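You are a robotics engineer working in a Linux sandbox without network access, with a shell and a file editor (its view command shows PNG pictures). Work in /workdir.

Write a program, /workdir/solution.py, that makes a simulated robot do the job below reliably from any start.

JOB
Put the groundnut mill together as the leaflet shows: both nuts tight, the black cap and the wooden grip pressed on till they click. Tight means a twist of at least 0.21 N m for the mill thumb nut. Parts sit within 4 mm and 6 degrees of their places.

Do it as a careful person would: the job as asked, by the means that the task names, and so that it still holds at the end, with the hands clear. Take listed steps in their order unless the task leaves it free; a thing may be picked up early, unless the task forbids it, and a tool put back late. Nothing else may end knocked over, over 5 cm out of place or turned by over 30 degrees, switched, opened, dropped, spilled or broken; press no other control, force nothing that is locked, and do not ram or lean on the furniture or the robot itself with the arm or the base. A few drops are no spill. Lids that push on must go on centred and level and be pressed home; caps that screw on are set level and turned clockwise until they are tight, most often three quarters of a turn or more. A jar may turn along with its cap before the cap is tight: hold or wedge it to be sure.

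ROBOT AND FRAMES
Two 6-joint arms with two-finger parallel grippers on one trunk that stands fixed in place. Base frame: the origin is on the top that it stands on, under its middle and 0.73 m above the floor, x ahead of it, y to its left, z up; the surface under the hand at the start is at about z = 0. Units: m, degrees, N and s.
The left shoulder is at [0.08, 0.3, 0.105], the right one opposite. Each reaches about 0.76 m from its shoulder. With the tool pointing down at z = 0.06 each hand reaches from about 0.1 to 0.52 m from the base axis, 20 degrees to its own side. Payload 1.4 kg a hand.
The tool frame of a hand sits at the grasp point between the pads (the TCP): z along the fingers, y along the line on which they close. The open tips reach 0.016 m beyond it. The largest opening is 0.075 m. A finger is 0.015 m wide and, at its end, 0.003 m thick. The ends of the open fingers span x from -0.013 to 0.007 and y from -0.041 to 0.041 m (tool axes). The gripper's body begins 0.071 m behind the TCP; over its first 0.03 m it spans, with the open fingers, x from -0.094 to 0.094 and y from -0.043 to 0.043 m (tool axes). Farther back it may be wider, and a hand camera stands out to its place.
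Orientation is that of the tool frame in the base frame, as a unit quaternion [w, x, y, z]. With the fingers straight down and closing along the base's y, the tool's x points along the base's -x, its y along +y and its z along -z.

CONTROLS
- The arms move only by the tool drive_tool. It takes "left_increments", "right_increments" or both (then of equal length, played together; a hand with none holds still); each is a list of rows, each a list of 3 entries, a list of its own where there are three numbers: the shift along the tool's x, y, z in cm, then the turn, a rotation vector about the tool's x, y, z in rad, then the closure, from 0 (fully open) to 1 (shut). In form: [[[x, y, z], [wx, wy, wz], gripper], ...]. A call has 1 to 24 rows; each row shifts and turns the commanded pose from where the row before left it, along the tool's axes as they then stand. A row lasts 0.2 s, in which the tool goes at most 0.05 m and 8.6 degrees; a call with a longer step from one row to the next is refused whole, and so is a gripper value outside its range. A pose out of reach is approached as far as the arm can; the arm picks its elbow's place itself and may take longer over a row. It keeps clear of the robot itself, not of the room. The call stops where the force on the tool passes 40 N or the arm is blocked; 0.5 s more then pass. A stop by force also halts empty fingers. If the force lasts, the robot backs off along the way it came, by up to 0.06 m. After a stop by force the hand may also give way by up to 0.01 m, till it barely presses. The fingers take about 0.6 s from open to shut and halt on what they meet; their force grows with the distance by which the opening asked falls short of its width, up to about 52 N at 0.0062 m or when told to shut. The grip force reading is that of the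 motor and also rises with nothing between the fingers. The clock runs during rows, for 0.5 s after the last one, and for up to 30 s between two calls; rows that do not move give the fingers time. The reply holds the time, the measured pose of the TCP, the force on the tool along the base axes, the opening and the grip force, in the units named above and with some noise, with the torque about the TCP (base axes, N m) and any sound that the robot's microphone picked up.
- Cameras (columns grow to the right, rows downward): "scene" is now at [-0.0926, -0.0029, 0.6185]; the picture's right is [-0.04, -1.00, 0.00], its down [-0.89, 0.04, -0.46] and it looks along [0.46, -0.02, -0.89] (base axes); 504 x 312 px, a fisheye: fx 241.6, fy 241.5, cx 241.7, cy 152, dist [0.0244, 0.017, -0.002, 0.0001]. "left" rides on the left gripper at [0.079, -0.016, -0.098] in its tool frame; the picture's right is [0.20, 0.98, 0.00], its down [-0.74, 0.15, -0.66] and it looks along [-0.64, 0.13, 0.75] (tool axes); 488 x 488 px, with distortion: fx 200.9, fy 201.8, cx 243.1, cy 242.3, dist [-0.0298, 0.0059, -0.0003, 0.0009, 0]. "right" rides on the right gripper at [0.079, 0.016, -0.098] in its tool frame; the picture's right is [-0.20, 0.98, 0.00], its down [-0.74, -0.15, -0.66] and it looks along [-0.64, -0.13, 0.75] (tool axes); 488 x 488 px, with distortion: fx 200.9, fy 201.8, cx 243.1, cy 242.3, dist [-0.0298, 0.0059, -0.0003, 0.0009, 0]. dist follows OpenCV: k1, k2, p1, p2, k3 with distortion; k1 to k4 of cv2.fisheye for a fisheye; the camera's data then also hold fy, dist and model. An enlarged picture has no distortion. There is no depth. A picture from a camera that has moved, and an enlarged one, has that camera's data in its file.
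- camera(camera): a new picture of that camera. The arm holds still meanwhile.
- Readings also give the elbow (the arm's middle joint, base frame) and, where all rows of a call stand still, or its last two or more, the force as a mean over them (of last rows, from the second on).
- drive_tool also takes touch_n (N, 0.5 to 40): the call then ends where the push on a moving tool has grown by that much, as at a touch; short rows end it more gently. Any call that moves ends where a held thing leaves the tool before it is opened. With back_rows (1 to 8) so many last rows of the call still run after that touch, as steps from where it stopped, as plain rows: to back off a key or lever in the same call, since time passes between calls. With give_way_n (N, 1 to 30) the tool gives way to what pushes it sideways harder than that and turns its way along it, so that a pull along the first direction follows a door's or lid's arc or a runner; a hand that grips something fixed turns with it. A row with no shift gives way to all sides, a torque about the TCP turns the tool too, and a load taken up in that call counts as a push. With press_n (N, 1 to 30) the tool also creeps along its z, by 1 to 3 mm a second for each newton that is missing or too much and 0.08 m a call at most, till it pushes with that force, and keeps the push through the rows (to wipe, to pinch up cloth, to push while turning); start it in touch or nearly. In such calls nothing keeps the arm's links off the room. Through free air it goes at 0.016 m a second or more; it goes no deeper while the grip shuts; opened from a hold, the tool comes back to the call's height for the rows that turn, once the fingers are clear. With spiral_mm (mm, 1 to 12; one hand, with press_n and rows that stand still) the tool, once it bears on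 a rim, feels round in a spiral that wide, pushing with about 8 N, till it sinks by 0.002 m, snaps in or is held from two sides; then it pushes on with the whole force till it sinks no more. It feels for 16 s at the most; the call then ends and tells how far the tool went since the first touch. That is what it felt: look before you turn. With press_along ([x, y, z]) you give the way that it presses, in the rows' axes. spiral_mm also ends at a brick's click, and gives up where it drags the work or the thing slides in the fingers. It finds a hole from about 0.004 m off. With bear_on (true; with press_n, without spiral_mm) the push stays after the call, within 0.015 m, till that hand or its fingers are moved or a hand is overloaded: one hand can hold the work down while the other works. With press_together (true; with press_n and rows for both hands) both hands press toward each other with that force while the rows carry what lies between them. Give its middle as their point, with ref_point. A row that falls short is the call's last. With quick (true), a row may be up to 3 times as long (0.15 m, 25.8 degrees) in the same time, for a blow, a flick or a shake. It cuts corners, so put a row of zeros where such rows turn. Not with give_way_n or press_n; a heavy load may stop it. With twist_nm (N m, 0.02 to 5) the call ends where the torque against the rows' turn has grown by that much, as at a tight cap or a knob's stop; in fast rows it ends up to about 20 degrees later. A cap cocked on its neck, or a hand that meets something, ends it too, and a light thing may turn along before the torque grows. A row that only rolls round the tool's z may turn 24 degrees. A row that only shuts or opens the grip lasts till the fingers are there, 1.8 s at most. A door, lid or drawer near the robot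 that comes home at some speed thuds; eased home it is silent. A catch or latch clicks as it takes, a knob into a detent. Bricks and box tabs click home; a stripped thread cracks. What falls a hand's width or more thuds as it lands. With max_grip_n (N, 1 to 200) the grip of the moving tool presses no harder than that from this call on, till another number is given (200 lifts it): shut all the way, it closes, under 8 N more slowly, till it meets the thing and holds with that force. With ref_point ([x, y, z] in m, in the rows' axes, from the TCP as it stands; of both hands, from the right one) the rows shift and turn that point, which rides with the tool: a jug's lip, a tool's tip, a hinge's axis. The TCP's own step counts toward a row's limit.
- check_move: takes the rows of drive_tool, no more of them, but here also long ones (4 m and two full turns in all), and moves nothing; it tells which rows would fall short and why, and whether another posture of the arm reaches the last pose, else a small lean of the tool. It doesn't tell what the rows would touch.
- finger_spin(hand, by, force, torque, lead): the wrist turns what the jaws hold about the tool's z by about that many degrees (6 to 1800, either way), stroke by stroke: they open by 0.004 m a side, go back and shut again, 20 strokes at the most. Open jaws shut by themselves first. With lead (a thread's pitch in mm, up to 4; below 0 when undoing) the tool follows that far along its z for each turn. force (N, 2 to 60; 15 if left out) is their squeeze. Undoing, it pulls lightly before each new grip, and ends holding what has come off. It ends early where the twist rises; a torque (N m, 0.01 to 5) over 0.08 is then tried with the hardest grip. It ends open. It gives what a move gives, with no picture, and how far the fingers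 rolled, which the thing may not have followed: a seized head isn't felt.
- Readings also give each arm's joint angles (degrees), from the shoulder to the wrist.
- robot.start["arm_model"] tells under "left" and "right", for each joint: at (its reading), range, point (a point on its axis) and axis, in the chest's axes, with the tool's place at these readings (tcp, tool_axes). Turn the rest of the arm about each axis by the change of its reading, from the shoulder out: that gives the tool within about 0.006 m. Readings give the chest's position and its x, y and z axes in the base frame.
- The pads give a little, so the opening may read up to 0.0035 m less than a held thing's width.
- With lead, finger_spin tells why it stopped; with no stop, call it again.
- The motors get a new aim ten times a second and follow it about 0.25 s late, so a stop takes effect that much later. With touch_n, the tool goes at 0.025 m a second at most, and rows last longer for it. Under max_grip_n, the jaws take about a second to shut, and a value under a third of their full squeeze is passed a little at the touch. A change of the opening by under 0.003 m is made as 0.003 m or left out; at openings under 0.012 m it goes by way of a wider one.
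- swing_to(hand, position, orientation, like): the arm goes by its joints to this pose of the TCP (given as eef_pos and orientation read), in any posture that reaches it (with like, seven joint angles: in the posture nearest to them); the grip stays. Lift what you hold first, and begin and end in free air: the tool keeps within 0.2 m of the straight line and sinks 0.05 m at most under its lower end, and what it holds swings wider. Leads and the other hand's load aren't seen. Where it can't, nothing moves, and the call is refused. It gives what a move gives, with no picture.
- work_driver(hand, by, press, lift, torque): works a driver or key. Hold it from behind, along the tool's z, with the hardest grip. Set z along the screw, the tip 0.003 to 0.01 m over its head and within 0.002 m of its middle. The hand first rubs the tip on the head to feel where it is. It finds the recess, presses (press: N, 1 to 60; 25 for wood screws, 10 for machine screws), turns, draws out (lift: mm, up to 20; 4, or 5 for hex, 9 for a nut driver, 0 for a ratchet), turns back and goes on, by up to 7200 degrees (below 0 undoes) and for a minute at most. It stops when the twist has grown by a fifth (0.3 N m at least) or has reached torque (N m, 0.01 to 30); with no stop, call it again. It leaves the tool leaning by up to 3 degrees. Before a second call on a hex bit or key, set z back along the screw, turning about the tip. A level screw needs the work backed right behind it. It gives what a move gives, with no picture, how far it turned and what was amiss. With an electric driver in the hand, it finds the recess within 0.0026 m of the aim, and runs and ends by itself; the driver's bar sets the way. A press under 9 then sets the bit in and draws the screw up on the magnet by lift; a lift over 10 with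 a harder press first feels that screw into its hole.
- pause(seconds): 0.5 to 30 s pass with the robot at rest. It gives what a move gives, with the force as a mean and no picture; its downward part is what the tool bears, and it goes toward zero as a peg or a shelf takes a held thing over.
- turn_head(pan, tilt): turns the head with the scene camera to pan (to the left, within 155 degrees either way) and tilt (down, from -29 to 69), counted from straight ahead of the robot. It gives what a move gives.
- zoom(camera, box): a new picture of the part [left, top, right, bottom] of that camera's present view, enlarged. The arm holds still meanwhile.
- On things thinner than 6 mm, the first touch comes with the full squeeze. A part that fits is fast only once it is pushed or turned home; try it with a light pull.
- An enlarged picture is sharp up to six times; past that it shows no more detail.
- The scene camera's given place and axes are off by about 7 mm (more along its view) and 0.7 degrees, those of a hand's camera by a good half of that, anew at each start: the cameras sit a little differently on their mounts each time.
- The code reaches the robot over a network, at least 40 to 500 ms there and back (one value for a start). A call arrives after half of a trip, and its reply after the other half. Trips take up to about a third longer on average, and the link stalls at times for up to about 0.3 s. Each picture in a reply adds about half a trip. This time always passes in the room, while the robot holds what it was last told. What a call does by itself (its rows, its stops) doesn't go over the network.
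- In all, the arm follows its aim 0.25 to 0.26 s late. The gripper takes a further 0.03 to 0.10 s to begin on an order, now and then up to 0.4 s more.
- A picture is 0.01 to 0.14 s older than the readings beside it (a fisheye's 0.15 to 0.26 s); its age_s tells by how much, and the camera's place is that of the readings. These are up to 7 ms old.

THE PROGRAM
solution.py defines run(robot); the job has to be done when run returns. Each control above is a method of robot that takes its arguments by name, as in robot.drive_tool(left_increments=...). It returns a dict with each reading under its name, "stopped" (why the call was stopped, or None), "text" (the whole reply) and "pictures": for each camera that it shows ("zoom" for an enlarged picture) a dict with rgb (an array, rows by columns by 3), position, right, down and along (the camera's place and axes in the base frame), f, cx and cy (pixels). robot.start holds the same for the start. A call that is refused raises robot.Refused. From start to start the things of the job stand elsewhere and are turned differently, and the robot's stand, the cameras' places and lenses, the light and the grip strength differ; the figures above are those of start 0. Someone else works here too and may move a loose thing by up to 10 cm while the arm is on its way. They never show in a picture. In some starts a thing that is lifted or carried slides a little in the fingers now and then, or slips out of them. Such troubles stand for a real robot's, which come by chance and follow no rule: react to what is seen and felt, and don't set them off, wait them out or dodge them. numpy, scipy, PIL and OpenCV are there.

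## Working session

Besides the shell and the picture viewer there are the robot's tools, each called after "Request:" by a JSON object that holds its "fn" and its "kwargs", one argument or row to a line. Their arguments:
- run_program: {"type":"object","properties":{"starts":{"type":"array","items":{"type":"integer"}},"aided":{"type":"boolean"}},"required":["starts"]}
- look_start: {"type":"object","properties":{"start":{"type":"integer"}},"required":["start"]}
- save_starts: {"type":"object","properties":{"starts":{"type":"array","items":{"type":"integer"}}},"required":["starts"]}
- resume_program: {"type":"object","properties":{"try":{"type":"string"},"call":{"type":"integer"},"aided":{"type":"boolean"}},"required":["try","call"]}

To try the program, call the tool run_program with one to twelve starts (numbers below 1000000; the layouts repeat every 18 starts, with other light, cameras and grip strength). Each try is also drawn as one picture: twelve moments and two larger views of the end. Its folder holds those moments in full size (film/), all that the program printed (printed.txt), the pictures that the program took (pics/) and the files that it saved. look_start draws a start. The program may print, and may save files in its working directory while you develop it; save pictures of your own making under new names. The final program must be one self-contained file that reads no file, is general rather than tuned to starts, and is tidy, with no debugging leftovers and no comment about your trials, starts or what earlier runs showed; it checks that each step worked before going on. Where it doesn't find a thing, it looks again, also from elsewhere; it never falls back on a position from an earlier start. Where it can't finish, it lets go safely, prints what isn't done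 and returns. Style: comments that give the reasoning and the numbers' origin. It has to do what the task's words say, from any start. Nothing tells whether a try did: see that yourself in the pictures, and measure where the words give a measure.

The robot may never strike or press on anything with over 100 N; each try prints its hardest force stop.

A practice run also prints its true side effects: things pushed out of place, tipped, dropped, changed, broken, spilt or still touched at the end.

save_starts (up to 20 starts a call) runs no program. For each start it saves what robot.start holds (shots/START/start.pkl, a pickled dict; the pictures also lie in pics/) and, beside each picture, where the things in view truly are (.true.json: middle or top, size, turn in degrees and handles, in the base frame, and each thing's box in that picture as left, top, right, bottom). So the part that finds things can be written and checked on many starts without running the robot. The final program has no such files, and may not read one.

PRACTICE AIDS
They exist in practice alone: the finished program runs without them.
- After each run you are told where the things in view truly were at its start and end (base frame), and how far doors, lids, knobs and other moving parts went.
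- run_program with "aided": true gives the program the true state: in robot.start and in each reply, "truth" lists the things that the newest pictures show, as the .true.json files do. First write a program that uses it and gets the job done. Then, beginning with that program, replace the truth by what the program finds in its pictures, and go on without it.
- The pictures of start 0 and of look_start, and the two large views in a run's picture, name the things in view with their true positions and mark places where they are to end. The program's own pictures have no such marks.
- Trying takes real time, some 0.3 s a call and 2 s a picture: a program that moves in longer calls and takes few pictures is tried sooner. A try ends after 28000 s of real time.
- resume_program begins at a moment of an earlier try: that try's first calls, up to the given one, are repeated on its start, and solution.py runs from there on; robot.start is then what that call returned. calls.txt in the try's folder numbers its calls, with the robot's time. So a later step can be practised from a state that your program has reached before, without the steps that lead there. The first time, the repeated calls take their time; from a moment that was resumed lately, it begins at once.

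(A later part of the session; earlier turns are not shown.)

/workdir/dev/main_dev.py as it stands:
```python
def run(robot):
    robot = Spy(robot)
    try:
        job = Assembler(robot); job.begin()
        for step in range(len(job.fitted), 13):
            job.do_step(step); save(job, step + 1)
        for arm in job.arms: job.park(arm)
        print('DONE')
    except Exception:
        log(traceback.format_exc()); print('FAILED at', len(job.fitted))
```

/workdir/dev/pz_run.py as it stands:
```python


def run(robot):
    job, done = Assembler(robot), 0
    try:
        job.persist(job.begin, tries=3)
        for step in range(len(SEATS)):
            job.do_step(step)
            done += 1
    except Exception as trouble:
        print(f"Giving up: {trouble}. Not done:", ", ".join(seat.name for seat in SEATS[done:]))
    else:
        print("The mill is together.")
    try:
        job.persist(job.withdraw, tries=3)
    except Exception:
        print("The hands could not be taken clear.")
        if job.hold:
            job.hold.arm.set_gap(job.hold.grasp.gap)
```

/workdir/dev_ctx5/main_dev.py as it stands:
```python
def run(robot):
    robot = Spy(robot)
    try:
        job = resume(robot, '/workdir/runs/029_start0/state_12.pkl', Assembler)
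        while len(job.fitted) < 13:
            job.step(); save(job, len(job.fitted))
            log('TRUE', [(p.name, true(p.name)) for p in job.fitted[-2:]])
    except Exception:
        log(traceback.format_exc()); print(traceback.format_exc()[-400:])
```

```bash
cd /workdir/dev; ls; wc -l p[1-9]_*.py p[a-b]_*.py pz_run.py harness.py main_dev.py main_x.py; cat pa_handle.py
```

```text
bak
build.sh
chain.py
dbg.py
e1.py
e10.py
e11.py
e12.py
e13.py
e14.py
e15.py
e2.py
e3.py
e4.py
e5.py
e6.py
e7.py
e8.py
e9.py
ed.py
err.pkl
exp2.py
exp3.py
expA.py
expB.py
expC.py
explib.py
harness.py
kin0.py
layouts.pkl
layouts_old.pkl
lg
log005.pkl
log006.pkl
main_dev.py
main_drop.py
main_x.py
models0.py
mont.py
off.py
p1_geom.py
p2_vision.py
p3_models.py
p4_kin.py
p5_find.py
p6_arm.py
p7_plan.py
p8_table.py
p9_plan.py
pa_handle.py
pb_job.py
pf.py
pfit.py
pic
plan17.py
plan_top.py
probe1.pkl
pz_run.py
s1.py
s10.py
s11.py
s12.py
s2.py
s3.py
s4.py
s5.py
s6.py
s7.py
s8.py
s9.py
slips
stats.py
t1.py
t10.py
t11.py
t12.py
t13.py
t2.py
t20.py
t21.py
t22.py
t23.py
t24.py
t25.py
t3.py
t30.py
t31.py
t32.py
t33.py
t34.py
t35.py
t36.py
t4.py
t40.py
t41.py
t42.py
t43.py
t44.py
t5.py
t50.py
t51.py
t52.py
t53.py
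t54.py
t55.py
t56.py
t57.py
t58.py
t59.py
t6.py
t60.py
t61.py
t62.py
t63.py
t7.py
t70.py
t71.py
t72.py
t73.py
t74.py
t75.py
t76.py
t77.py
t78.py
t79.py
t8.py
t80.py
t81.py
t82.py
t83.py
t84.py
t85.py
t86.py
t87.py
t88.py
t9.py
vw.py
   267 p1_geom.py
   185 p2_vision.py
    93 p3_models.py
    89 p4_kin.py
   136 p5_find.py
   210 p6_arm.py
   243 p7_plan.py
   463 p8_table.py
   219 p9_plan.py
   331 pa_handle.py
   402 pb_job.py
    19 pz_run.py
   134 harness.py
    10 main_dev.py
    24 main_x.py
  2825 total


# ----------------------------------------------------------------------------
# Taking a part up, and putting it on its peg or on the table.
# ----------------------------------------------------------------------------
class Fitter(Planner):
    def take_hold(self, part, move):
        """Brings the hand to a part in stages, each aimed by a picture, and closes it."""
        arm, grasp = move.arm, move.grasp
        self.bring_out(arm, part)
        part.T = move.source
        way = approach(part.name, grasp, part.T)
        self.travel(arm, shifted(part.T @ grasp.start, 1.3 * way), grasp.gap)
        self.sight(arm, part, rough=True)
        arm.settle(shifted(part.T @ grasp.start, 0.75 * way), within=2 * MM)
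        self.sight(arm, part)
        if part.is_low:
            self.feel_table(arm, part.T @ grasp.start)
        stopped = arm.line(shifted(part.T @ grasp.start, 2 * MM * UP), touch_n=25)
        if stopped:
            raise Trouble(f"the fingers did not get to the {part.name}: {stopped}")
        self.sight(arm, part)
        arm.settle(part.T @ grasp.start, within=1 * MM)
        # Closing centres it and sets it square to the pads.
        T = inverse(arm.tool) @ part.T @ grasp.start @ inverse(grasp.tool)
        T[1, 3] -= carry(T, grasp.point)[1]
        if part.name != "hopper":
            T = turned_about(T, swing(T[:3, 2], T[:3, 2] * [1, 0, 1]), carry(T, grasp.point))
        hold = Hold(arm, part, grasp, T)
        arm.set_gap(0)
        for attempt in range(3):
            if arm.opening > grasp.width + 1 * MM:  # it has jammed askew; each new bite turns it further
                arm.set_gap(arm.opening + 5 * MM)
                arm.set_gap(0)
        if hold.empty:
            self.forget(part)
            raise Trouble(f"the fingers closed to {arm.opening / MM:.0f} mm on the {part.name}")
        self.hold = hold

    def feel_table(self, arm, goal):
        """A small part on its side shows its distance badly, so the fingertips go on down
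        beside it until they meet the table. By then the arm has bent by some 2 mm."""
        def lowest(tool):
            return (hand_centres(tool[None], arm.opening)[0, :, 2] - HAND[:, 3]).min()
        if not arm.line(shifted(goal, -(lowest(goal) + 0.02) * UP), 0.025, touch_n=10) or lowest(arm.tool) > 0.014:
            raise Trouble("the fingertips do not find the table")
        arm.is_at(shifted(arm.tool, -(lowest(arm.tool) + 2 * MM) * UP))

    def take(self, part, move):
        with self.noting_mishap(move.arm, move.source @ move.grasp.start):
            self.take_hold(part, move)
        short = 0.058
        for _ in range(3):  # it is lifted on by as much as it has slid down in the fingers
            stopped = move.arm.withdraw(short * UP)
            self.see_hold()
            if stopped:
                raise Trouble(f"the {part.name} could not be lifted: {stopped}")
            short = move.source[2, 3] + 0.058 - self.hold.pose[2, 3]
            if short < 0.012 or part.name != "spindle":
                return

    def sight(self, arm, part, rough=False):
        """Corrects the arm's readings, and the part's turn, by how the hand's camera sees
        the part. The spindle is too slim for that; its holder serves instead."""
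        mark = self.named("holder")[0] if part.name == "spindle" and part.T[2, 2] > 0.9 else part
        if part in self.fitted:  # the mill tells the hand's tilt far better than one small part
            self.get_bearings(arm)
        kind, reach = mark.kind, 0.032 if rough else 0.008  # in a new posture a hand is up to 25 mm off
        view = arm.look(around(np.vstack([carry(p.T, p.kind.corners) for p in (mark, part)]), reach))
        lean = 1.0 if kind.size > 0.025 else 0.5 if rough else 0.2  # a small part shows too little of its tilt
        rise = 0.1 if part.is_low else 0.4
        spread, guess, found = (reach * np.array([0.4, 0.4, rise]), np.array([lean, lean, 4]) * DEG), arm.tool, []
        for lean_by, yaw in [(0, 0), (-3, 0), (3, 0)] + [(0, a) for a in (-10, 10) if kind.period or mark.T[2, 2] < 0.9]:
            arm.is_at(turned_about(guess, lean_by * DEG * guess[:3, 1], mark.middle))
            view.eye = arm.tool @ arm.mount
            T, support = locate(view, kind.solids, turned_about(mark.T, yaw * DEG * UP, mark.middle),
                                self.scene(mark) + [arm.hand()], spread, reach, wide=rough)
            found.append((support - 0.05 * bool(found), T, arm.tool))
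            if support > 0.55:
                break
        support, T, tool = max(found, key=lambda f: f[0])
        if support < (0.35 if rough else 0.3):
            arm.is_at(guess)
            self.forget(*{mark, part})
            raise Trouble(f"the {mark.name} is not where it was")
        # The part rests level, so a tilt in the picture is the hand's.
        tilt, middle = swing(T[:3, :3] @ mark.T[2, :3], UP), carry(T, kind.middle)
        arm.is_at(shifted(turned_about(tool, tilt, middle), mark.middle - middle))
        arm.learn(6 * MM, 4 * DEG)
        if kind.period or mark.T[2, 2] < 0.9:
            mark.T = turned_about(mark.T, UP * turn_of(T @ inverse(mark.T))[2], mark.middle)
        view.eye = arm.tool @ arm.mount
        if mark is not part:
            self.see_lean([view], part, [arm.hand()])
        elif part in self.loose and not part.doubted and (support < 0.6 or any(p.kind is kind for p in self.lost)):
            self.reconsider(view, part, self.scene(part) + [arm.hand()], support)

    def reconsider(self, view, part, others, support):
        """Tries the other ways in which a part might lie; from afar its ends look much alike."""
        kind, colours, part.doubted = part.kind, Colours(view), True
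        starts = [T for rest in rests_of(part.name)[part.name == "spindle":]
                  for _, T in search(view, colours, kind, rest, part.middle - 0.015, part.middle + 0.015, others)[:1]]
        starts.append(turned_about(part.T, np.pi * UP, part.middle))
        spread = np.array([4, 4, 0.7]) * MM, np.array([0.5, 0.5, 5]) * DEG
        T, better = max((locate(view, kind.solids, T, others, spread, 6 * MM) for T in starts), key=lambda f: f[1])
        turned = min(length(turn_of(alias @ inverse(part.T))) for alias in alike(kind, T))
        if better > max(support + 0.08, 0.44) and turned > 8 * DEG:
            part.T = on_table(part.name, T)
            raise Trouble(f"the {part.name} lies otherwise than it seemed")

    def see_lean(self, views, spindle, others, upright_at=None):
        """Measures how the spindle leans in its bore, in the mill by up to 3 degrees.
        Its hexagon, whose turn is not known, is left out."""
        others, mouth = others + self.scene(spindle) + [(spindle.kind.solids[2:], spindle.T)], np.array([0, 0, 0.015])
        starts = [spindle.T]
        if upright_at is not None:
            starts += [turned_about(upright_at, np.multiply(by, DEG), carry(upright_at, mouth))
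                       for by in ((1.7, 0, 0), (-1.7, 0, 0), (0, 1.7, 0), (0, -1.7, 0))]
        spread = 0.3 * MM, [(0.8 + 0.7 * (len(views) > 1)) * DEG] * 2 + [1e-3]
        spindle.T = max((fit(views, spindle.kind.solids[:2], start, others, spread, upright_at, 3 * MM, mouth)
                         for start in starts), key=lambda f: f[1])[0]

    def see_hold(self, views=None):
        """Measures how the part sits in the fingers."""
        hold = self.hold
        arm, kind = hold.arm, hold.part.kind
        if hold.empty:
            raise Trouble(f"the {kind.name} has slipped out of the fingers")
        views = [copy.copy(view) for view in views or [arm.look(around(carry(hold.pose, kind.corners), 6 * MM))]]
        for view in views:  # all this goes on in the tool's axes
            view.eye = inverse(arm.tool) @ view.eye
        others = [(solids, inverse(arm.tool) @ T) for solids, T in [arm.hand()] + self.scene()]
        if kind.name == "spindle":
            self.see_slide(views, others)
        T, pivot = hold.T, hold.grasp.point
        spread = (np.array([1.5, 0.7, 1.5]) * MM, np.array([2, 3, 2]) * DEG)
        seen, support, _ = fit(views, kind.solids, T, others, spread, hold.gripped, 2.5 * MM, pivot)
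        if support < 0.45:  # it has slid between the pads or, unless its peg holds it upright, turned on them
            turns = [(0, a, 0) for a in (0, -6, 6, -12, 12, -20, 20, -30, 30)]
            turns += [a * T[:3, :3] @ unit(np.cross(pivot, UP)) for a in (-16, -8, 8, 16) if kind.name == "hopper"]
            starts = sorted((slide_to_edges(views[0], kind.solids, turned_about(T, np.multiply(by, DEG), hold.point(pivot)),
                                            others, 0.012) for by in turns[:1 if hold.threaded else None]),
                            key=lambda start: -start[1])
            spread = (np.array([8, 1, 8]) * MM, spread[1] if hold.threaded else np.array([5, 20, 5]) * DEG)
            best = support + 0.08
            for start, _ in starts[:3]:
                other, match, _ = fit(views, kind.solids, start, others, spread, T, 3 * MM, pivot)
                # Its weight and its peg shift it up or down; a fit that has gone far sideways has gone astray.
                aside = length((arm.tool[:3, :3] @ (carry(other, pivot) - carry(T, pivot)))[:2])
                worth = match - 0.02 * max(aside / MM - 4, 0)
                if worth > best:
                    seen, support, best = other, match, worth
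        if not kind.period:  # a round part's spin does not show
            seen = pose(seen[:3, 3], turn(swing(T[:3, 2], seen[:3, 2])) @ T[:3, :3])
        hold.T, slid = seen, inverse(hold.gripped) @ seen
        if support > 0.45 and (length(carry(slid, pivot) - pivot) > 2.5 * MM or length(turn_of(slid)) > 5 * DEG):
            hold.gripped = seen

    def see_slide(self, views, others):
        """The spindle's flanks look the same however far it has slid, so its edges are counted
        for each slide. The true one stands out by 10 points or more, a chance one by 2."""
        hold = self.hold
        slides = [pose((0, 0, -by * MM)) for by in (0, *range(-12, 60, 2))]
        counts = [sum(np.sum(edge_strengths(view, hold.part.kind.solids, hold.T @ slide, others) - 0.3) for view in views)
                  for slide in slides]
        slide = slides[np.argmax(counts)]
        if max(counts) > counts[0] + 6:
            hold.T, hold.gripped = hold.T @ slide, hold.gripped @ slide
            hold.grasp = copy.copy(hold.grasp)
            hold.grasp.point = carry(inverse(slide), hold.grasp.point)

    def put_down(self, target):
        """Sets the held part on the table. If it has swung far round in the fingers,
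        the hand comes down as it took it, and the table swings it back."""
        hold, arm = self.hold, self.hold.arm
        self.travel(arm, shifted(self.setting_down(target), 0.035 * UP))
        self.see_hold()
        arm.settle(shifted(self.setting_down(target), 0.02 * UP), within=3 * MM)
        arm.line(shifted(target @ self.hold.as_on_table().tool, -3 * MM * UP), 0.025, touch_n=20)
        arm.set_gap(hold.grasp.gap)
        hold.part.T, hold.part.reach, self.hold = settled(hold.part.name, target), 1.0, None
        hold.part.staged += 1
        arm.withdraw(approach(hold.part.name, hold.grasp, target))

    def set_aside(self, *wished):
        """Sets the held part down at the first of some poses that the hand can bring it to, or else on any free spot."""
        hold = self.hold
        space, grasps = self.space(hold.arm), [hold.as_on_table()]
        for T in list(wished) + self.free_spots(hold.part, wished[-1]):
            (merit,), (target,) = self.pick_merits(space, hold.arm, hold.part.name, T, grasps)
            if merit > -0.1:
                return self.put_down(target)
        raise Trouble(f"there is nowhere to put the {hold.part.name} down")

    def setting_down(self, target):
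        """The tool's pose as the held part first touches the table on its way to a target."""
        tool = target @ self.hold.as_on_table().tool
        return shifted(tool, -carry(tool @ self.hold.T, self.hold.part.kind.skin)[:, 2].min() * UP)

    # ---- putting on

    def see_peg(self, views, seat):
        """How far the top of the peg that takes a part is from where it should be. Seen in
        the same pictures as the part, it makes up for what the bearings are off as well."""
        others = [self.hold.arm.hand()] + self.load()
        if seat.name == "nut":
            stud = STAND[6 if seat.place[0, 3] > 0 else 4]
            others += [([s for s in STAND if s is not stud], self.stand)] + self.scene()[1:]
            return (fit(views, [stud], self.stand, others, (np.array([1.5, 1.5, 0.7]) * MM, 1e-3))[0] - self.stand)[:3, 3]
        if seat.name == "grip":
            crank, pin = self.fitted[CRANK], [PIN * MM, 0, 0.041]
            crank.T = max((fit(views, crank.kind.solids, start, self.scene(crank) + others,
                               (0.8 * MM, np.array([1, 1, 4]) * DEG), self.stand @ DROOPING, pivot=np.zeros(3))
                           for start in (crank.T, self.stand @ DROOPING)), key=lambda f: f[1])[0]
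            return carry(crank.T, pin) - carry(self.stand @ SEATS[CRANK].place, pin)
        spindle = self.fitted[SPINDLE]
        self.see_lean(views, spindle, others, upright(self.stand[:3, 3] + SEATS[SPINDLE].height * UP, yaw_of(spindle.T)))
        return carry(spindle.T, [0, 0, 0.187]) - self.stand[:3, 3] - TIP * MM * UP

    def observe(self, seat=None):
        """Tells where the held part is over the stand, or over the peg of a seat. Returns its pose."""
        arm = self.hold.arm
        views = [self.get_bearings(arm)]
        if seat or self.hold.part.name == "spindle":  # its tip hangs far below the pads
            views.append(self.second_eye(arm))
        self.see_hold(views)
        if seat:
            arm.is_at(shifted(arm.tool, -self.see_peg(views, seat)))
        return self.hold.pose

    def line_up(self, goal, mouths, peg):
        """Brings the held part to a pose, by eye, above all its points `mouths`.
        The arm scatters by most of a millimetre from one move to the next."""
        hold = self.hold
        for attempt in range(6):
            T = self.observe(peg)
            miss = np.linalg.norm((carry(goal, mouths) - carry(T, mouths)) * [1, 1, 0.5], axis=1).max()
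            if miss < (1.3 + 0.2 * attempt + 0.2 * (len(mouths) - 1)) * MM and angle_between(T[:3, 2], UP) < 1.5 * DEG:
                return
            hold.arm.settle(hold.tool_for(goal), hold.point(mouths.mean(0)))

    def pass_gate(self, goal, mouths, peg):
        """Starts the held part on a peg; `goal` is its pose as the two just meet. A nudge too
        short to build up a harmful force tries the way, and a picture tells whether it has sunk."""
        arm = self.hold.arm
        for x, y in ((0, 0), (0, 0), (1, 0), (-1, 0), (0, 1), (0, -1)):
            self.line_up(shifted(goal, np.array([2.5 * x, 2.5 * y, 3]) * MM), mouths, peg)
            point, down = self.hold.point(mouths.mean(0)), 0
            for depth in (11 * MM, 4 * MM):
                arm.nudge(point, -depth * UP, 3)
                down, sunk = down + depth, goal[2, 3] - self.observe(peg)[2, 3]
                if sunk > 3.5 * MM:
                    self.hold.threaded = True
                    return
                if sunk < 1 * MM:
                    break
            arm.nudge(point, down * UP, 2)
        raise Trouble(f"the {self.hold.part.name} does not go on")

    def start_on(self, move):
        """Takes the held part to the mill and through its gates."""
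        hold, arm, seat = self.hold, move.arm, move.seat
        self.bring_out(arm)
        self.travel(arm, hold.tool_for(move.at(seat.top + 15 * MM, move.twist)))
        for height, mouths in seat.gates:
            twist = move.twist if height == seat.top else 0.0
            if self.observe()[2, 3] - height > 0.025:
                arm.line(hold.tool_for(move.at(height + 6 * MM, twist)), touch_n=15)
            else:
                arm.settle(hold.tool_for(move.at(height + 4 * MM, twist)), hold.point(mouths.mean(0)))
            self.pass_gate(move.at(height, twist), mouths, seat if len(mouths) == 1 and height > 0.1 else None)

    def lower(self, goal, tries=4):
        """Lowers the held part along its peg. Returns whether it has got to the goal.
        Where it binds, it is lifted a little and straightened first."""
        hold = self.hold
        for attempt in range(tries):
            if attempt:
                hold.arm.line(hold.tool_for(shifted(goal, (short + 2 * MM) * UP)))
                self.observe()
            hold.arm.line(hold.tool_for(goal), 0.025, touch_n=12 + 4 * attempt)
            short = self.observe()[2, 3] - goal[2, 3]
            if short < 3.5 * MM:
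                return True
        return False

    def let_go(self, move):
        """Opens the hand and lifts it clear of the mill."""
        arm, seat, grasp, part = move.arm, move.seat, self.hold.grasp, self.hold.part
        roomy = self.space(arm).clearance(arm, arm.q[None], grasp.gap)[0] > 5 * MM
        arm.set_gap(grasp.gap if roomy else grasp.width + 10 * MM)
        part.fall = max(self.hold.pose[2, 3], seat.release) - seat.height
        part.T, self.hold = move.at(seat.height), None
        if part in self.loose:
            self.loose.remove(part)
            self.fitted.append(part)
        arm.withdraw(UP * max(seat.top + 0.012 - seat.height - part.fall, 0.02))

    def rise_of(self, arm, part, highest):
        """Measures how far above its seat a part has come to rest, up to `highest`. Returns None if it is
        not there: a part that is has a support of 0.35 or more, and the bare mill gives about 0.2."""
        self.vantage(arm, 0.02)
        view = self.get_bearings(arm, also=[(part.kind.solids, shifted(part.T, highest * UP))])
        others = self.scene(part) + [arm.hand()]
        for look in range(2):
            fits = [fit([view], part.kind.solids, shifted(part.T, rise * UP), others, ([2 * MM, 2 * MM, 4 * MM], 1 * DEG),
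                        reach=3 * MM, pivot=np.zeros(3)) for rise in np.arange(0, highest + 0.006, 0.006)]
            # A part that was felt to go down has to show clearly that it has not.
            T, support, _ = max(fits, key=lambda f: f[1] + 0.1 * (f is fits[0]))
            if support > 0.29:
                return T[2, 3] - part.T[2, 3]
            view = self.second_eye(arm)
        return None

    def back_off(self):
        """Takes each hand into free air: straight up, or if it is empty and that is better, backwards."""
        for arm in (arm for arm in self.arms if not is_parked(arm) and self.stand is not None):
            load, space, paths = self.load_points(arm), self.space(arm), []
            if load is None and arm.gap == 0:
                arm.set_gap(arm.opening + 12 * MM)
            for way in [UP] + [-arm.tool[:3, 2]] * (load is None):
                path = arm.joints([shifted(arm.tool, far * way) for far in np.arange(0, 0.2, 0.01)])
                path = path[:max(np.argmin(np.r_[arm.linkage.slack(path), -1] > 0), 1)]
                room = space.clearance(arm, path, arm.opening, load)
                count = np.argmax(room > 0.012) + 1 if room.max() > 0.012 else len(path)
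                paths.append((np.minimum(room[:count] - 0.004, 0).sum() + min(room.max(), 0.012), path[1:count]))
            path = max(paths, key=lambda p: p[0])[1]
            if len(path):
                arm.follow(path)
        if self.hold:
            self.hold.threaded = False
```

```bash
cd /workdir/dev; cat pb_job.py pz_run.py
```

```text
# ----------------------------------------------------------------------------
# The job: the leaflet's steps, with the nuts, the crank, the cap and the grip.
# ----------------------------------------------------------------------------
PITCH = 1.25 * MM  # of the M8 studs
SWIVEL = 7 * DEG  # a row's turn
ON_PIN = pose((PIN * MM, 0, 15.3 * MM))  # where the grip rests on the crank until it is pressed


class Assembler(Fitter):
    def begin(self):
        """Folds the arms away, sets the hands' cameras right and surveys the table."""
        for arm in self.arms:
            self.travel(arm, pose([0.33, arm.tool[1, 3], 0.3], hand_axes(0, 50 * DEG)))
            self.park(arm)
            arm.find_mount()
        self.robot.turn_head(pan=8, tilt=54)
        self.head = View(self.robot.camera(camera="scene")["pictures"]["scene"])
        self.survey()
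        self.centre_frame()

    def persist(self, action, *details, tries=6):
        """Tries an action until it works."""
        for attempt in range(tries):
            try:
                if attempt:
                    self.recover()
                return action(*details)
            except Exception as trouble:  # a refused call or a fit gone astray is met in the same way
                print("Mishap:", trouble)
                if attempt == tries - 1:
                    raise

    def recover(self):
        """Gets the hands free after a mishap. A part that has slipped out
        on its peg has slid down it; any other will have to be looked for."""
        if self.hold and self.hold.empty and self.hold.threaded:
            self.let_go(self.move)
        elif self.hold and self.hold.empty:
            self.hold.part.T = self.hold.pose
            self.forget(self.hold.part)
            self.hold = None
        self.back_off()
        if self.blind > 1:  # the stand may have been moved
            self.blind = 0
            self.survey()

    def withdraw(self):
        """Leaves the hands empty and clear of the mill."""
        self.recover()
        if self.hold:
            self.set_aside(self.move.source)
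        for arm in self.arms:
            self.park(arm)

    def do_step(self, step):
        seat, self.daring = SEATS[step], 0.0
        self.persist(self.fetch_early)
        self.persist(self.put_on, step, tries=14)
        if seat.name == "spindle" and any(self.missing(later.name) for later in SEATS[step + 1:]):
            self.persist(self.survey)  # in its holder it may have hidden something
        if seat.name == "nut":
            self.persist(self.tighten, self.fitted[step], seat, tries=3)
        if seat.name == "collar":
            self.persist(self.see_hexagon, tries=3)
        if step >= CAP:
            self.persist(self.secure, step, tries=5)

    def fetch_early(self):
        if self.hold:
            self.resume_move()
        for part, self.move in iter(self.early_move, None):
            self.failures = 0
            self.take(part, self.move)
            self.resume_move()

    def put_on(self, step):
        self.bring(step)
        self.check_seated(step)

    def bring(self, step):
        """Brings a part to its seat, by way of the table if no one grasp serves at both ends."""
        name = SEATS[step].name
        while len(self.fitted) == step:
            if self.hold:
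                self.resume_move()
                continue
            if name == "grip":
                self.turn_crank(4 * DEG)
            if not self.named(name):
                self.survey()
            if not self.named(name):
                self.look_around(name)
            part = self.named(name)[0]
            self.move, self.failures = self.choose_move(part, step), 0
            self.take(part, self.move)

    def resume_move(self):
        """Ends the move of the held part, planned anew from how it now sits in the fingers. If it cannot
        get to its seat so, or that keeps failing, it is set down to be taken anew; the spindle would topple."""
        hold, move, self.failures = self.hold, self.move, self.failures + 1
        if not move.seat:
            return self.set_aside(*[move.target, move.source][self.failures > 2:])
        (merit,), (move.target,), (move.twist,) = self.seat_merits(
            self.space(hold.arm), hold.arm, move.seat, [hold.grasp.as_held(hold.T)])
        if hold.part.name != "spindle" and (merit < -0.1 or self.failures > 2):
            return self.set_aside(move.source)
        with self.noting_mishap(hold.arm, hold.tool_for(move.at(move.seat.top + 12 * MM, move.twist))):
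            self.start_on(move)
            self.send_home(move)

    def send_home(self, move):
        seat = move.seat
        if seat.name == "crank":
            self.engage(move)
        elif not self.lower(move.at(seat.release)):
            raise Trouble(f"the {seat.name} binds on its way down")
        if seat.name == "cap":
            self.press()
        self.let_go(move)

    def check_seated(self, step):
        part, seat = self.fitted[step], SEATS[step]
        arm = self.arm_out()
        if step == GRIP:  # it may have turned the crank
            self.vantage(arm, 0.02)
            self.see_handle(arm)
        rise = self.rise_of(arm, part, part.fall + 0.006)
        if rise is None:
            self.forget(self.fitted.pop())
            raise Trouble(f"the {seat.name} is not on the mill")
        if rise > (11 if seat.name == "nut" else 4) * MM:  # a nut rests 7.5 mm up, where its thread begins
            self.reseat(step, rise)
            raise Trouble(f"the {seat.name} had stuck {rise / MM:.0f} mm above its place")

    def arm_out(self):
        """The arm that is out; one is brought out if both are parked."""
        arm = min(self.arms, key=is_parked)
        if is_parked(arm) or arm.at_mill is None:
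            self.bring_out(arm)
        return arm

    def reseat(self, step, rise=0.0):
        """Takes hold of a part that is on its peg but not home, and sends it home."""
        part, seat = self.fitted[step], SEATS[step]
        home, part.T = part.T, shifted(part.T, rise * UP)
        move = self.best_pick(part, 0)
        move.seat = seat
        try:
            if move.merit < ENOUGH:
                raise Trouble(f"no hand gets at the {seat.name} on the mill")
            self.take_hold(part, move)
            self.hold.threaded = True
            self.observe()
            self.send_home(move)
        finally:
            if self.hold:
                self.let_go(move)
            part.T = home

    # ---- the nuts

    def widest_swivel(self, nut):
        """The arm and the tool poses, a row apart and clockwise, with which the nut
        can be turned farthest in one stroke. No arm can point straight down this high
        up, so the tilted hand swivels round the stud, where finger_spin would roll it."""
        best = None, []
        for arm in self.arms:
            space = self.space(arm, [nut])
            ahead = np.arctan2(*(nut.T[:2, 3] - arm.linkage.base[:2])[::-1])
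            spun = np.array([upright(nut.T[:3, 3], ahead + a) for a in np.arange(17, -18, -1) * SWIVEL])
            for tilt in (30, 24, 18, 12):
                tools = spun @ Grasp((0, 0, 13), 0, tilt, 29.2, depth=10).tool  # the tips pass 4 mm over the bridge
                able = space.merit(arm, lifted(tools, [0, 8 * MM, 35 * MM]), 0.044).min(1) > 0.15
                runs = np.split(np.arange(len(tools)), np.flatnonzero(np.diff(able)) + 1)
                run = max((run for run in runs if able[run[0]]), key=len, default=[])[:19]
                if len(run) > len(best[1]):
                    best = arm, tools[run]
        if len(best[1]) < 8:
            raise Trouble("no arm has room to turn the nut")
        return best

    def tighten(self, nut, seat):
        """Screws a nut down, stroke by stroke, and then twists it tight."""
        arm, tools = self.widest_swivel(nut)
        self.bring_out(arm)
        rise, at, gap = self.rise_of(arm, nut, 8 * MM) or 0.0, len(tools) // 2, 0.044
        self.travel(arm, shifted(tools[at], (rise + 0.03) * UP), gap)
        for above in (0.012, 0.0):
            self.get_bearings(arm)
            arm.settle(shifted(tools[at], (rise + above) * UP))
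        self.get_bearings(arm)
        sag, firm, turned = arm.sag, 0, 0.0
        while firm < 3:
            if turned > 2 * np.pi * 10:  # six turns take it down
                raise Trouble("the nut does not get tight")
            path = lifted(tools, [rise])[:, 0]
            arm.through([*lifted(path[at:0:-1], [2 * MM])[:, 0], path[0]], gap=gap, sag=sag)
            arm.settle(path[0], within=1.5 * MM)
            sag = arm.sag
            if firm:
                # The arm overruns a stop and then pulls the nut back, so the last twists are slow.
                path = [turned_about(path[0], -a * UP, nut.T[:3, 3]) for a in np.arange(0, 45, 2) * DEG]
            stopped = arm.through(path[1:], gap=0, twist_nm=0.45 if firm else 0.25)
            if arm.opening < 0.024:
                raise Trouble("the fingers have missed the nut")
            angle = -turn_of(arm.tool @ inverse(tools[0]))[2]
            at, turned = int(np.clip(round(angle / SWIVEL), 0, len(tools) - 1)), turned + max(angle, SWIVEL)
            rise = max(rise - PITCH * angle / (2 * np.pi), 0)
            # It is tight when two slow twists running are stopped, the second almost at once.
            firm = 0 if not stopped else firm + 1 if firm < 2 or angle < 12 * DEG else firm
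        arm.set_gap(gap)
        arm.withdraw(0.04 * UP)
        if (self.rise_of(arm, nut, 8 * MM) or 0.0) > 3 * MM:
            raise Trouble("the nut is hard to turn before it is down")

    # ---- the crank

    def see_hexagon(self):
        """Measures how the spindle's hexagon is turned."""
        arm, spindle = self.arm_out(), self.fitted[SPINDLE]
        view = arm.look(around(carry(spindle.T, [[0, 0, 0.175]]), 0.016))
        others = self.scene(spindle) + [arm.hand()]
        fits = [fit([view], spindle.kind.solids[1:], upright(spindle.T[:3, 3], yaw), others,
                    (1.5 * MM, np.array([0.2, 0.2, 4]) * DEG), reach=1.5 * MM) for yaw in np.arange(0, 60, 5) * DEG]
        spindle.T = upright(spindle.T[:3, 3], yaw_of(max(fits, key=lambda f: f[1])[0]))

    def engage(self, move):
        """Lowers the crank over the hexagon, feeling for it to either side if it does not go at once."""
        hold, arm = self.hold, move.arm
        for twist in np.array([0, 8, -8, 16, -16, 24, -24]) * DEG:
            if twist:
                arm.line(hold.tool_for(move.at(TIP * MM - 7 * MM, twist)))
                self.observe()
            if self.lower(move.at(move.seat.release, twist), tries=1):
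                move.target = upright(move.target[:3, 3], yaw_of(hold.pose))
                return
            arm.nudge(hold.point(), 6 * MM * UP)
        raise Trouble("the crank does not go over the hexagon")

    @property
    def astray(self):
        """How far the crank is turned from its place. Where its pin is tells that best."""
        pin = carry(inverse(self.stand) @ self.fitted[CRANK].T, [PIN * MM, 0, 0.035])
        return np.arctan2(-pin[1], -pin[0])

    def see_handle(self, arm):
        """Measures how the crank, with its grip if that is on, is turned and droops. Returns its pose."""
        crank, grips = self.fitted[CRANK], self.fitted[GRIP:]
        handle = crank.kind.solids + [Placed(grip.kind.solids, ON_PIN) for grip in grips]
        self.get_bearings(arm)
        for turns in ((0, -6, 6), range(-180, 180, 8)):
            starts = [crank.T] + [self.stand @ upright((0, 0, 0), self.astray + a * DEG) @ DROOPING for a in turns]
            view = arm.look(around(np.vstack([carry(T, hull_of(handle[2:])) for T in starts]), 0.012))
            T, support = max((locate(view, handle, start, self.scene(crank, *grips) + [arm.hand()],
                                     (2 * MM, np.array([1, 1, 3]) * DEG), 6 * MM, np.zeros(3))
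                              for start in starts), key=lambda f: f[1])
            if support > 0.38:
                crank.T = T
                for grip in grips:
                    grip.T = T @ ON_PIN
                return T
        raise Trouble("the crank does not show")

    def best_fork(self, height, width):
        """The arm and the tool poses that lead the crank's end farthest towards its place, with the
        fingers at `height` on either side of it. They need not turn with it within 50 degrees."""
        crank, best = self.fitted[CRANK], (0, None, None)
        # It trails the fingers by its play, so they go that much farther.
        yaws = yaw_of(crank.T) - np.linspace(0, self.astray + np.sign(self.astray) * 1.2 / PIN,
                                             int(abs(self.astray) / (4 * DEG)) + 2)
        ends = [carry(turned_about(crank.T, (yaw - yaws[0]) * UP, crank.T[:3, 3]), [PIN * MM, 0, height * MM]) for yaw in yaws]
        for arm in self.arms:
            space = self.space(arm, [crank] + self.fitted[GRIP:])
            for heading, tilt in np.ndindex(24, 5):
                fork = Grasp((0, 0, 0), 15 * heading, 22 + 8 * tilt, width, floor=-12)
                tools, square = np.array([shifted(fork.tool, end) for end in ends]), np.abs(np.cos(yaws - 15 * heading * DEG))
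                merits = np.where(square > 0.64, space.merit(arm, lifted(tools, [0, 0.03]), fork.gap).min(1), 0)
                merits[0] = self.wary(arm, tools[0], merits[0])
                count = np.argmin(np.r_[merits, 0] > ENOUGH)
                if count > 1:
                    worth = count - fork.cost + 0.1 * (not is_parked(arm)) + 0.4 * (
                        merits[:count].min() + square[count - 1] + self.stand_in_view(arm, tools[0]))
                    best = max(best, (worth, arm, tools[:count]), key=lambda b: b[0])
        if best[1] is None:
            raise Trouble("no hand gets at the crank's end")
        return best[1:]

    def turn_crank(self, within):
        """Turns the crank to its place. Its pin, or the grip's bulge, rides loosely between
        the fingers: squeezed, it would make the crank a lever that prises off the cap."""
        height, width = (57, 28.4) if self.fitted[GRIP:] else (32, 8)
        for stroke in range(6):
            arm = self.arm_out()
            self.vantage(arm, 0.02)
            self.see_handle(arm)
            if abs(self.astray) < within:
                return
            arm, tools = self.best_fork(height, width)
            with self.noting_mishap(arm, tools[0]):
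                self.bring_out(arm)
                self.travel(arm, shifted(tools[0], 0.035 * UP), (width + 22) * MM)
                for above in (0.018, 0.0, 0.0):
                    self.get_bearings(arm)
                    arm.settle(shifted(tools[0], above * UP))
            if not arm.through(tools[1:], gap=(width + 2.5) * MM, touch_n=20):
                arm.settle(tools[-1])  # the crank's friction bends the wrist by some millimetres
            hub = self.fitted[CRANK].T[:3, 3]
            turned = swing(*((T[:3, 3] - hub) * [1, 1, 0] for T in (tools[0], arm.tool)))
            for part in [self.fitted[CRANK]] + self.fitted[GRIP:]:
                part.T = turned_about(part.T, turned, hub)
            arm.set_gap((width + 22) * MM)
            arm.withdraw(0.035 * UP)
        raise Trouble("the crank does not stay in its place")

    # ---- the cap and the grip

    @property
    def cap_is_home(self):
        """It snaps as it goes on, and pops if it comes off."""
        return [sound for sound in self.sounds if sound in ("snap", "pop")][-1:] == ["snap"]

    def secure(self, step):
        """Sees to it that the cap has clicked, and in the last step that the grip has too."""
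        if step == GRIP and "grip" not in self.sounds:
            self.squeeze()
        for attempt in range(3):
            if step == GRIP:
                self.turn_crank(2.4 * DEG)  # 4 mm at the grip
            if self.cap_is_home:
                return
            self.reseat(CAP)
        raise Trouble("the cap does not click")

    def press(self):
        """Presses the held cap down until it snaps home, and takes the force off again.
        The arm stops itself at 40 N; a steeper rise carries it a little past that."""
        arm, point, relaxed = self.hold.arm, self.hold.point(), self.hold.arm.aim
        for pace in (1, 2, 3):
            for _ in range(15 // pace):
                if arm.nudge(point, -2 * MM * pace * UP, 2, force=3.5 * pace) or self.cap_is_home:
                    break
            arm.send(np.linspace(arm.aim, relaxed, 5))
            if self.cap_is_home:
                return
            self.observe()

    def best_clamp(self):
        """The arm, and the tool's pose on the crank, with one open finger under the crank's end and the
        other over the grip. Coming along the crank is best: a chance touch then does not turn it."""
        crank = self.fitted[CRANK]
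        clamps = [Grasp((PIN, 0, 35.6), 180 + h, 90, 71, depth=10, slant=s, cost=abs(h) / 100)
                  for h in range(-80, 81, 10) for s in (-90, 90)]
        tools = np.array([[crank.T @ c.tool @ pose((0, 0, -back)) for back in (0.008, 0.03, 0.06)] for c in clamps])
        merits = np.array([self.space(arm, [crank, self.fitted[GRIP]]).merit(arm, tools, WIDEST).min(1)
                           for arm in self.arms])
        if merits.max() < ENOUGH:
            raise Trouble("no hand gets round the crank and its grip")
        merits = np.where(merits >= ENOUGH, np.minimum(merits, 0.4) - [c.cost for c in clamps], -np.inf)
        arm, clamp = np.unravel_index(np.argmax(merits), merits.shape)
        return self.arms[arm], clamps[clamp].tool

    def squeeze(self):
        """Presses the grip home between the jaws. Pushing down on it instead would make
        the crank a lever that prises off the cap. The two just fit into the open jaws."""
        self.turn_crank(10 * DEG)
        arm, clamp = self.best_clamp()
        tips = np.array([3, 0, 16]) * MM
        self.bring_out(arm)
        self.travel(arm, self.fitted[CRANK].T @ clamp @ pose((0, 0, -0.06)), WIDEST)
        for back in (0.04, 0.028):
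            arm.settle(self.see_handle(arm) @ clamp @ pose((0, 0, -back)), tips)
        for attempt in range(12):
            miss, forward = carry(self.see_handle(arm) @ clamp, tips) - carry(arm.tool, tips), arm.tool[:3, 2]
            ahead = miss @ forward
            if length(miss) < 2.5 * MM:
                break
            # With under 2 mm to spare above and below, the jaws go on only while they are at the right height.
            going = min(ahead, 10 * MM) if abs(miss @ arm.tool[:3, 1]) < 1.2 * MM or ahead < 12 * MM else 0
            arm.nudge(tips, miss + (going - ahead) * forward, 2)
        else:
            raise Trouble("the jaws do not get round the crank and its grip")
        arm.nudge(tips, 2 * MM * UP)  # the crank has play upwards, but none downwards
        heard = len(self.sounds)
        for attempt in range(3):
            if "snap" not in self.sounds[heard:]:
                arm.set_gap(WIDEST)
                arm.set_gap(0)
        # The first snap was the cap's. The last is the grip's, even if it came as that was put on.
        for later in [i for i, sound in enumerate(self.sounds) if sound == "snap"][1:][-1:]:
            self.sounds[later] = "grip"
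        for attempt in range(3):  # while it is held, the crank is set straight along the bridge
            along = self.see_handle(arm)[:3, 0] * PIN * MM
            if abs(self.astray) < 0.7 * DEG:
                break
            arm.nudge(tips, self.astray * np.cross(along, UP), 2)
        arm.set_gap(WIDEST)
        arm.nudge(tips, -1.5 * MM * UP)
        arm.nudge(tips, -0.045 * arm.tool[:3, 2], 6)
        if "grip" not in self.sounds:
            raise Trouble("the grip does not click")


def run(robot):
    job, done = Assembler(robot), 0
    try:
        job.persist(job.begin, tries=3)
        for step in range(len(SEATS)):
            job.do_step(step)
            done += 1
    except Exception as trouble:
        print(f"Giving up: {trouble}. Not done:", ", ".join(seat.name for seat in SEATS[done:]))
    else:
        print("The mill is together.")
    try:
        job.persist(job.withdraw, tries=3)
    except Exception:
        print("The hands could not be taken clear.")
        if job.hold:
            job.hold.arm.set_gap(job.hold.grasp.gap)
```

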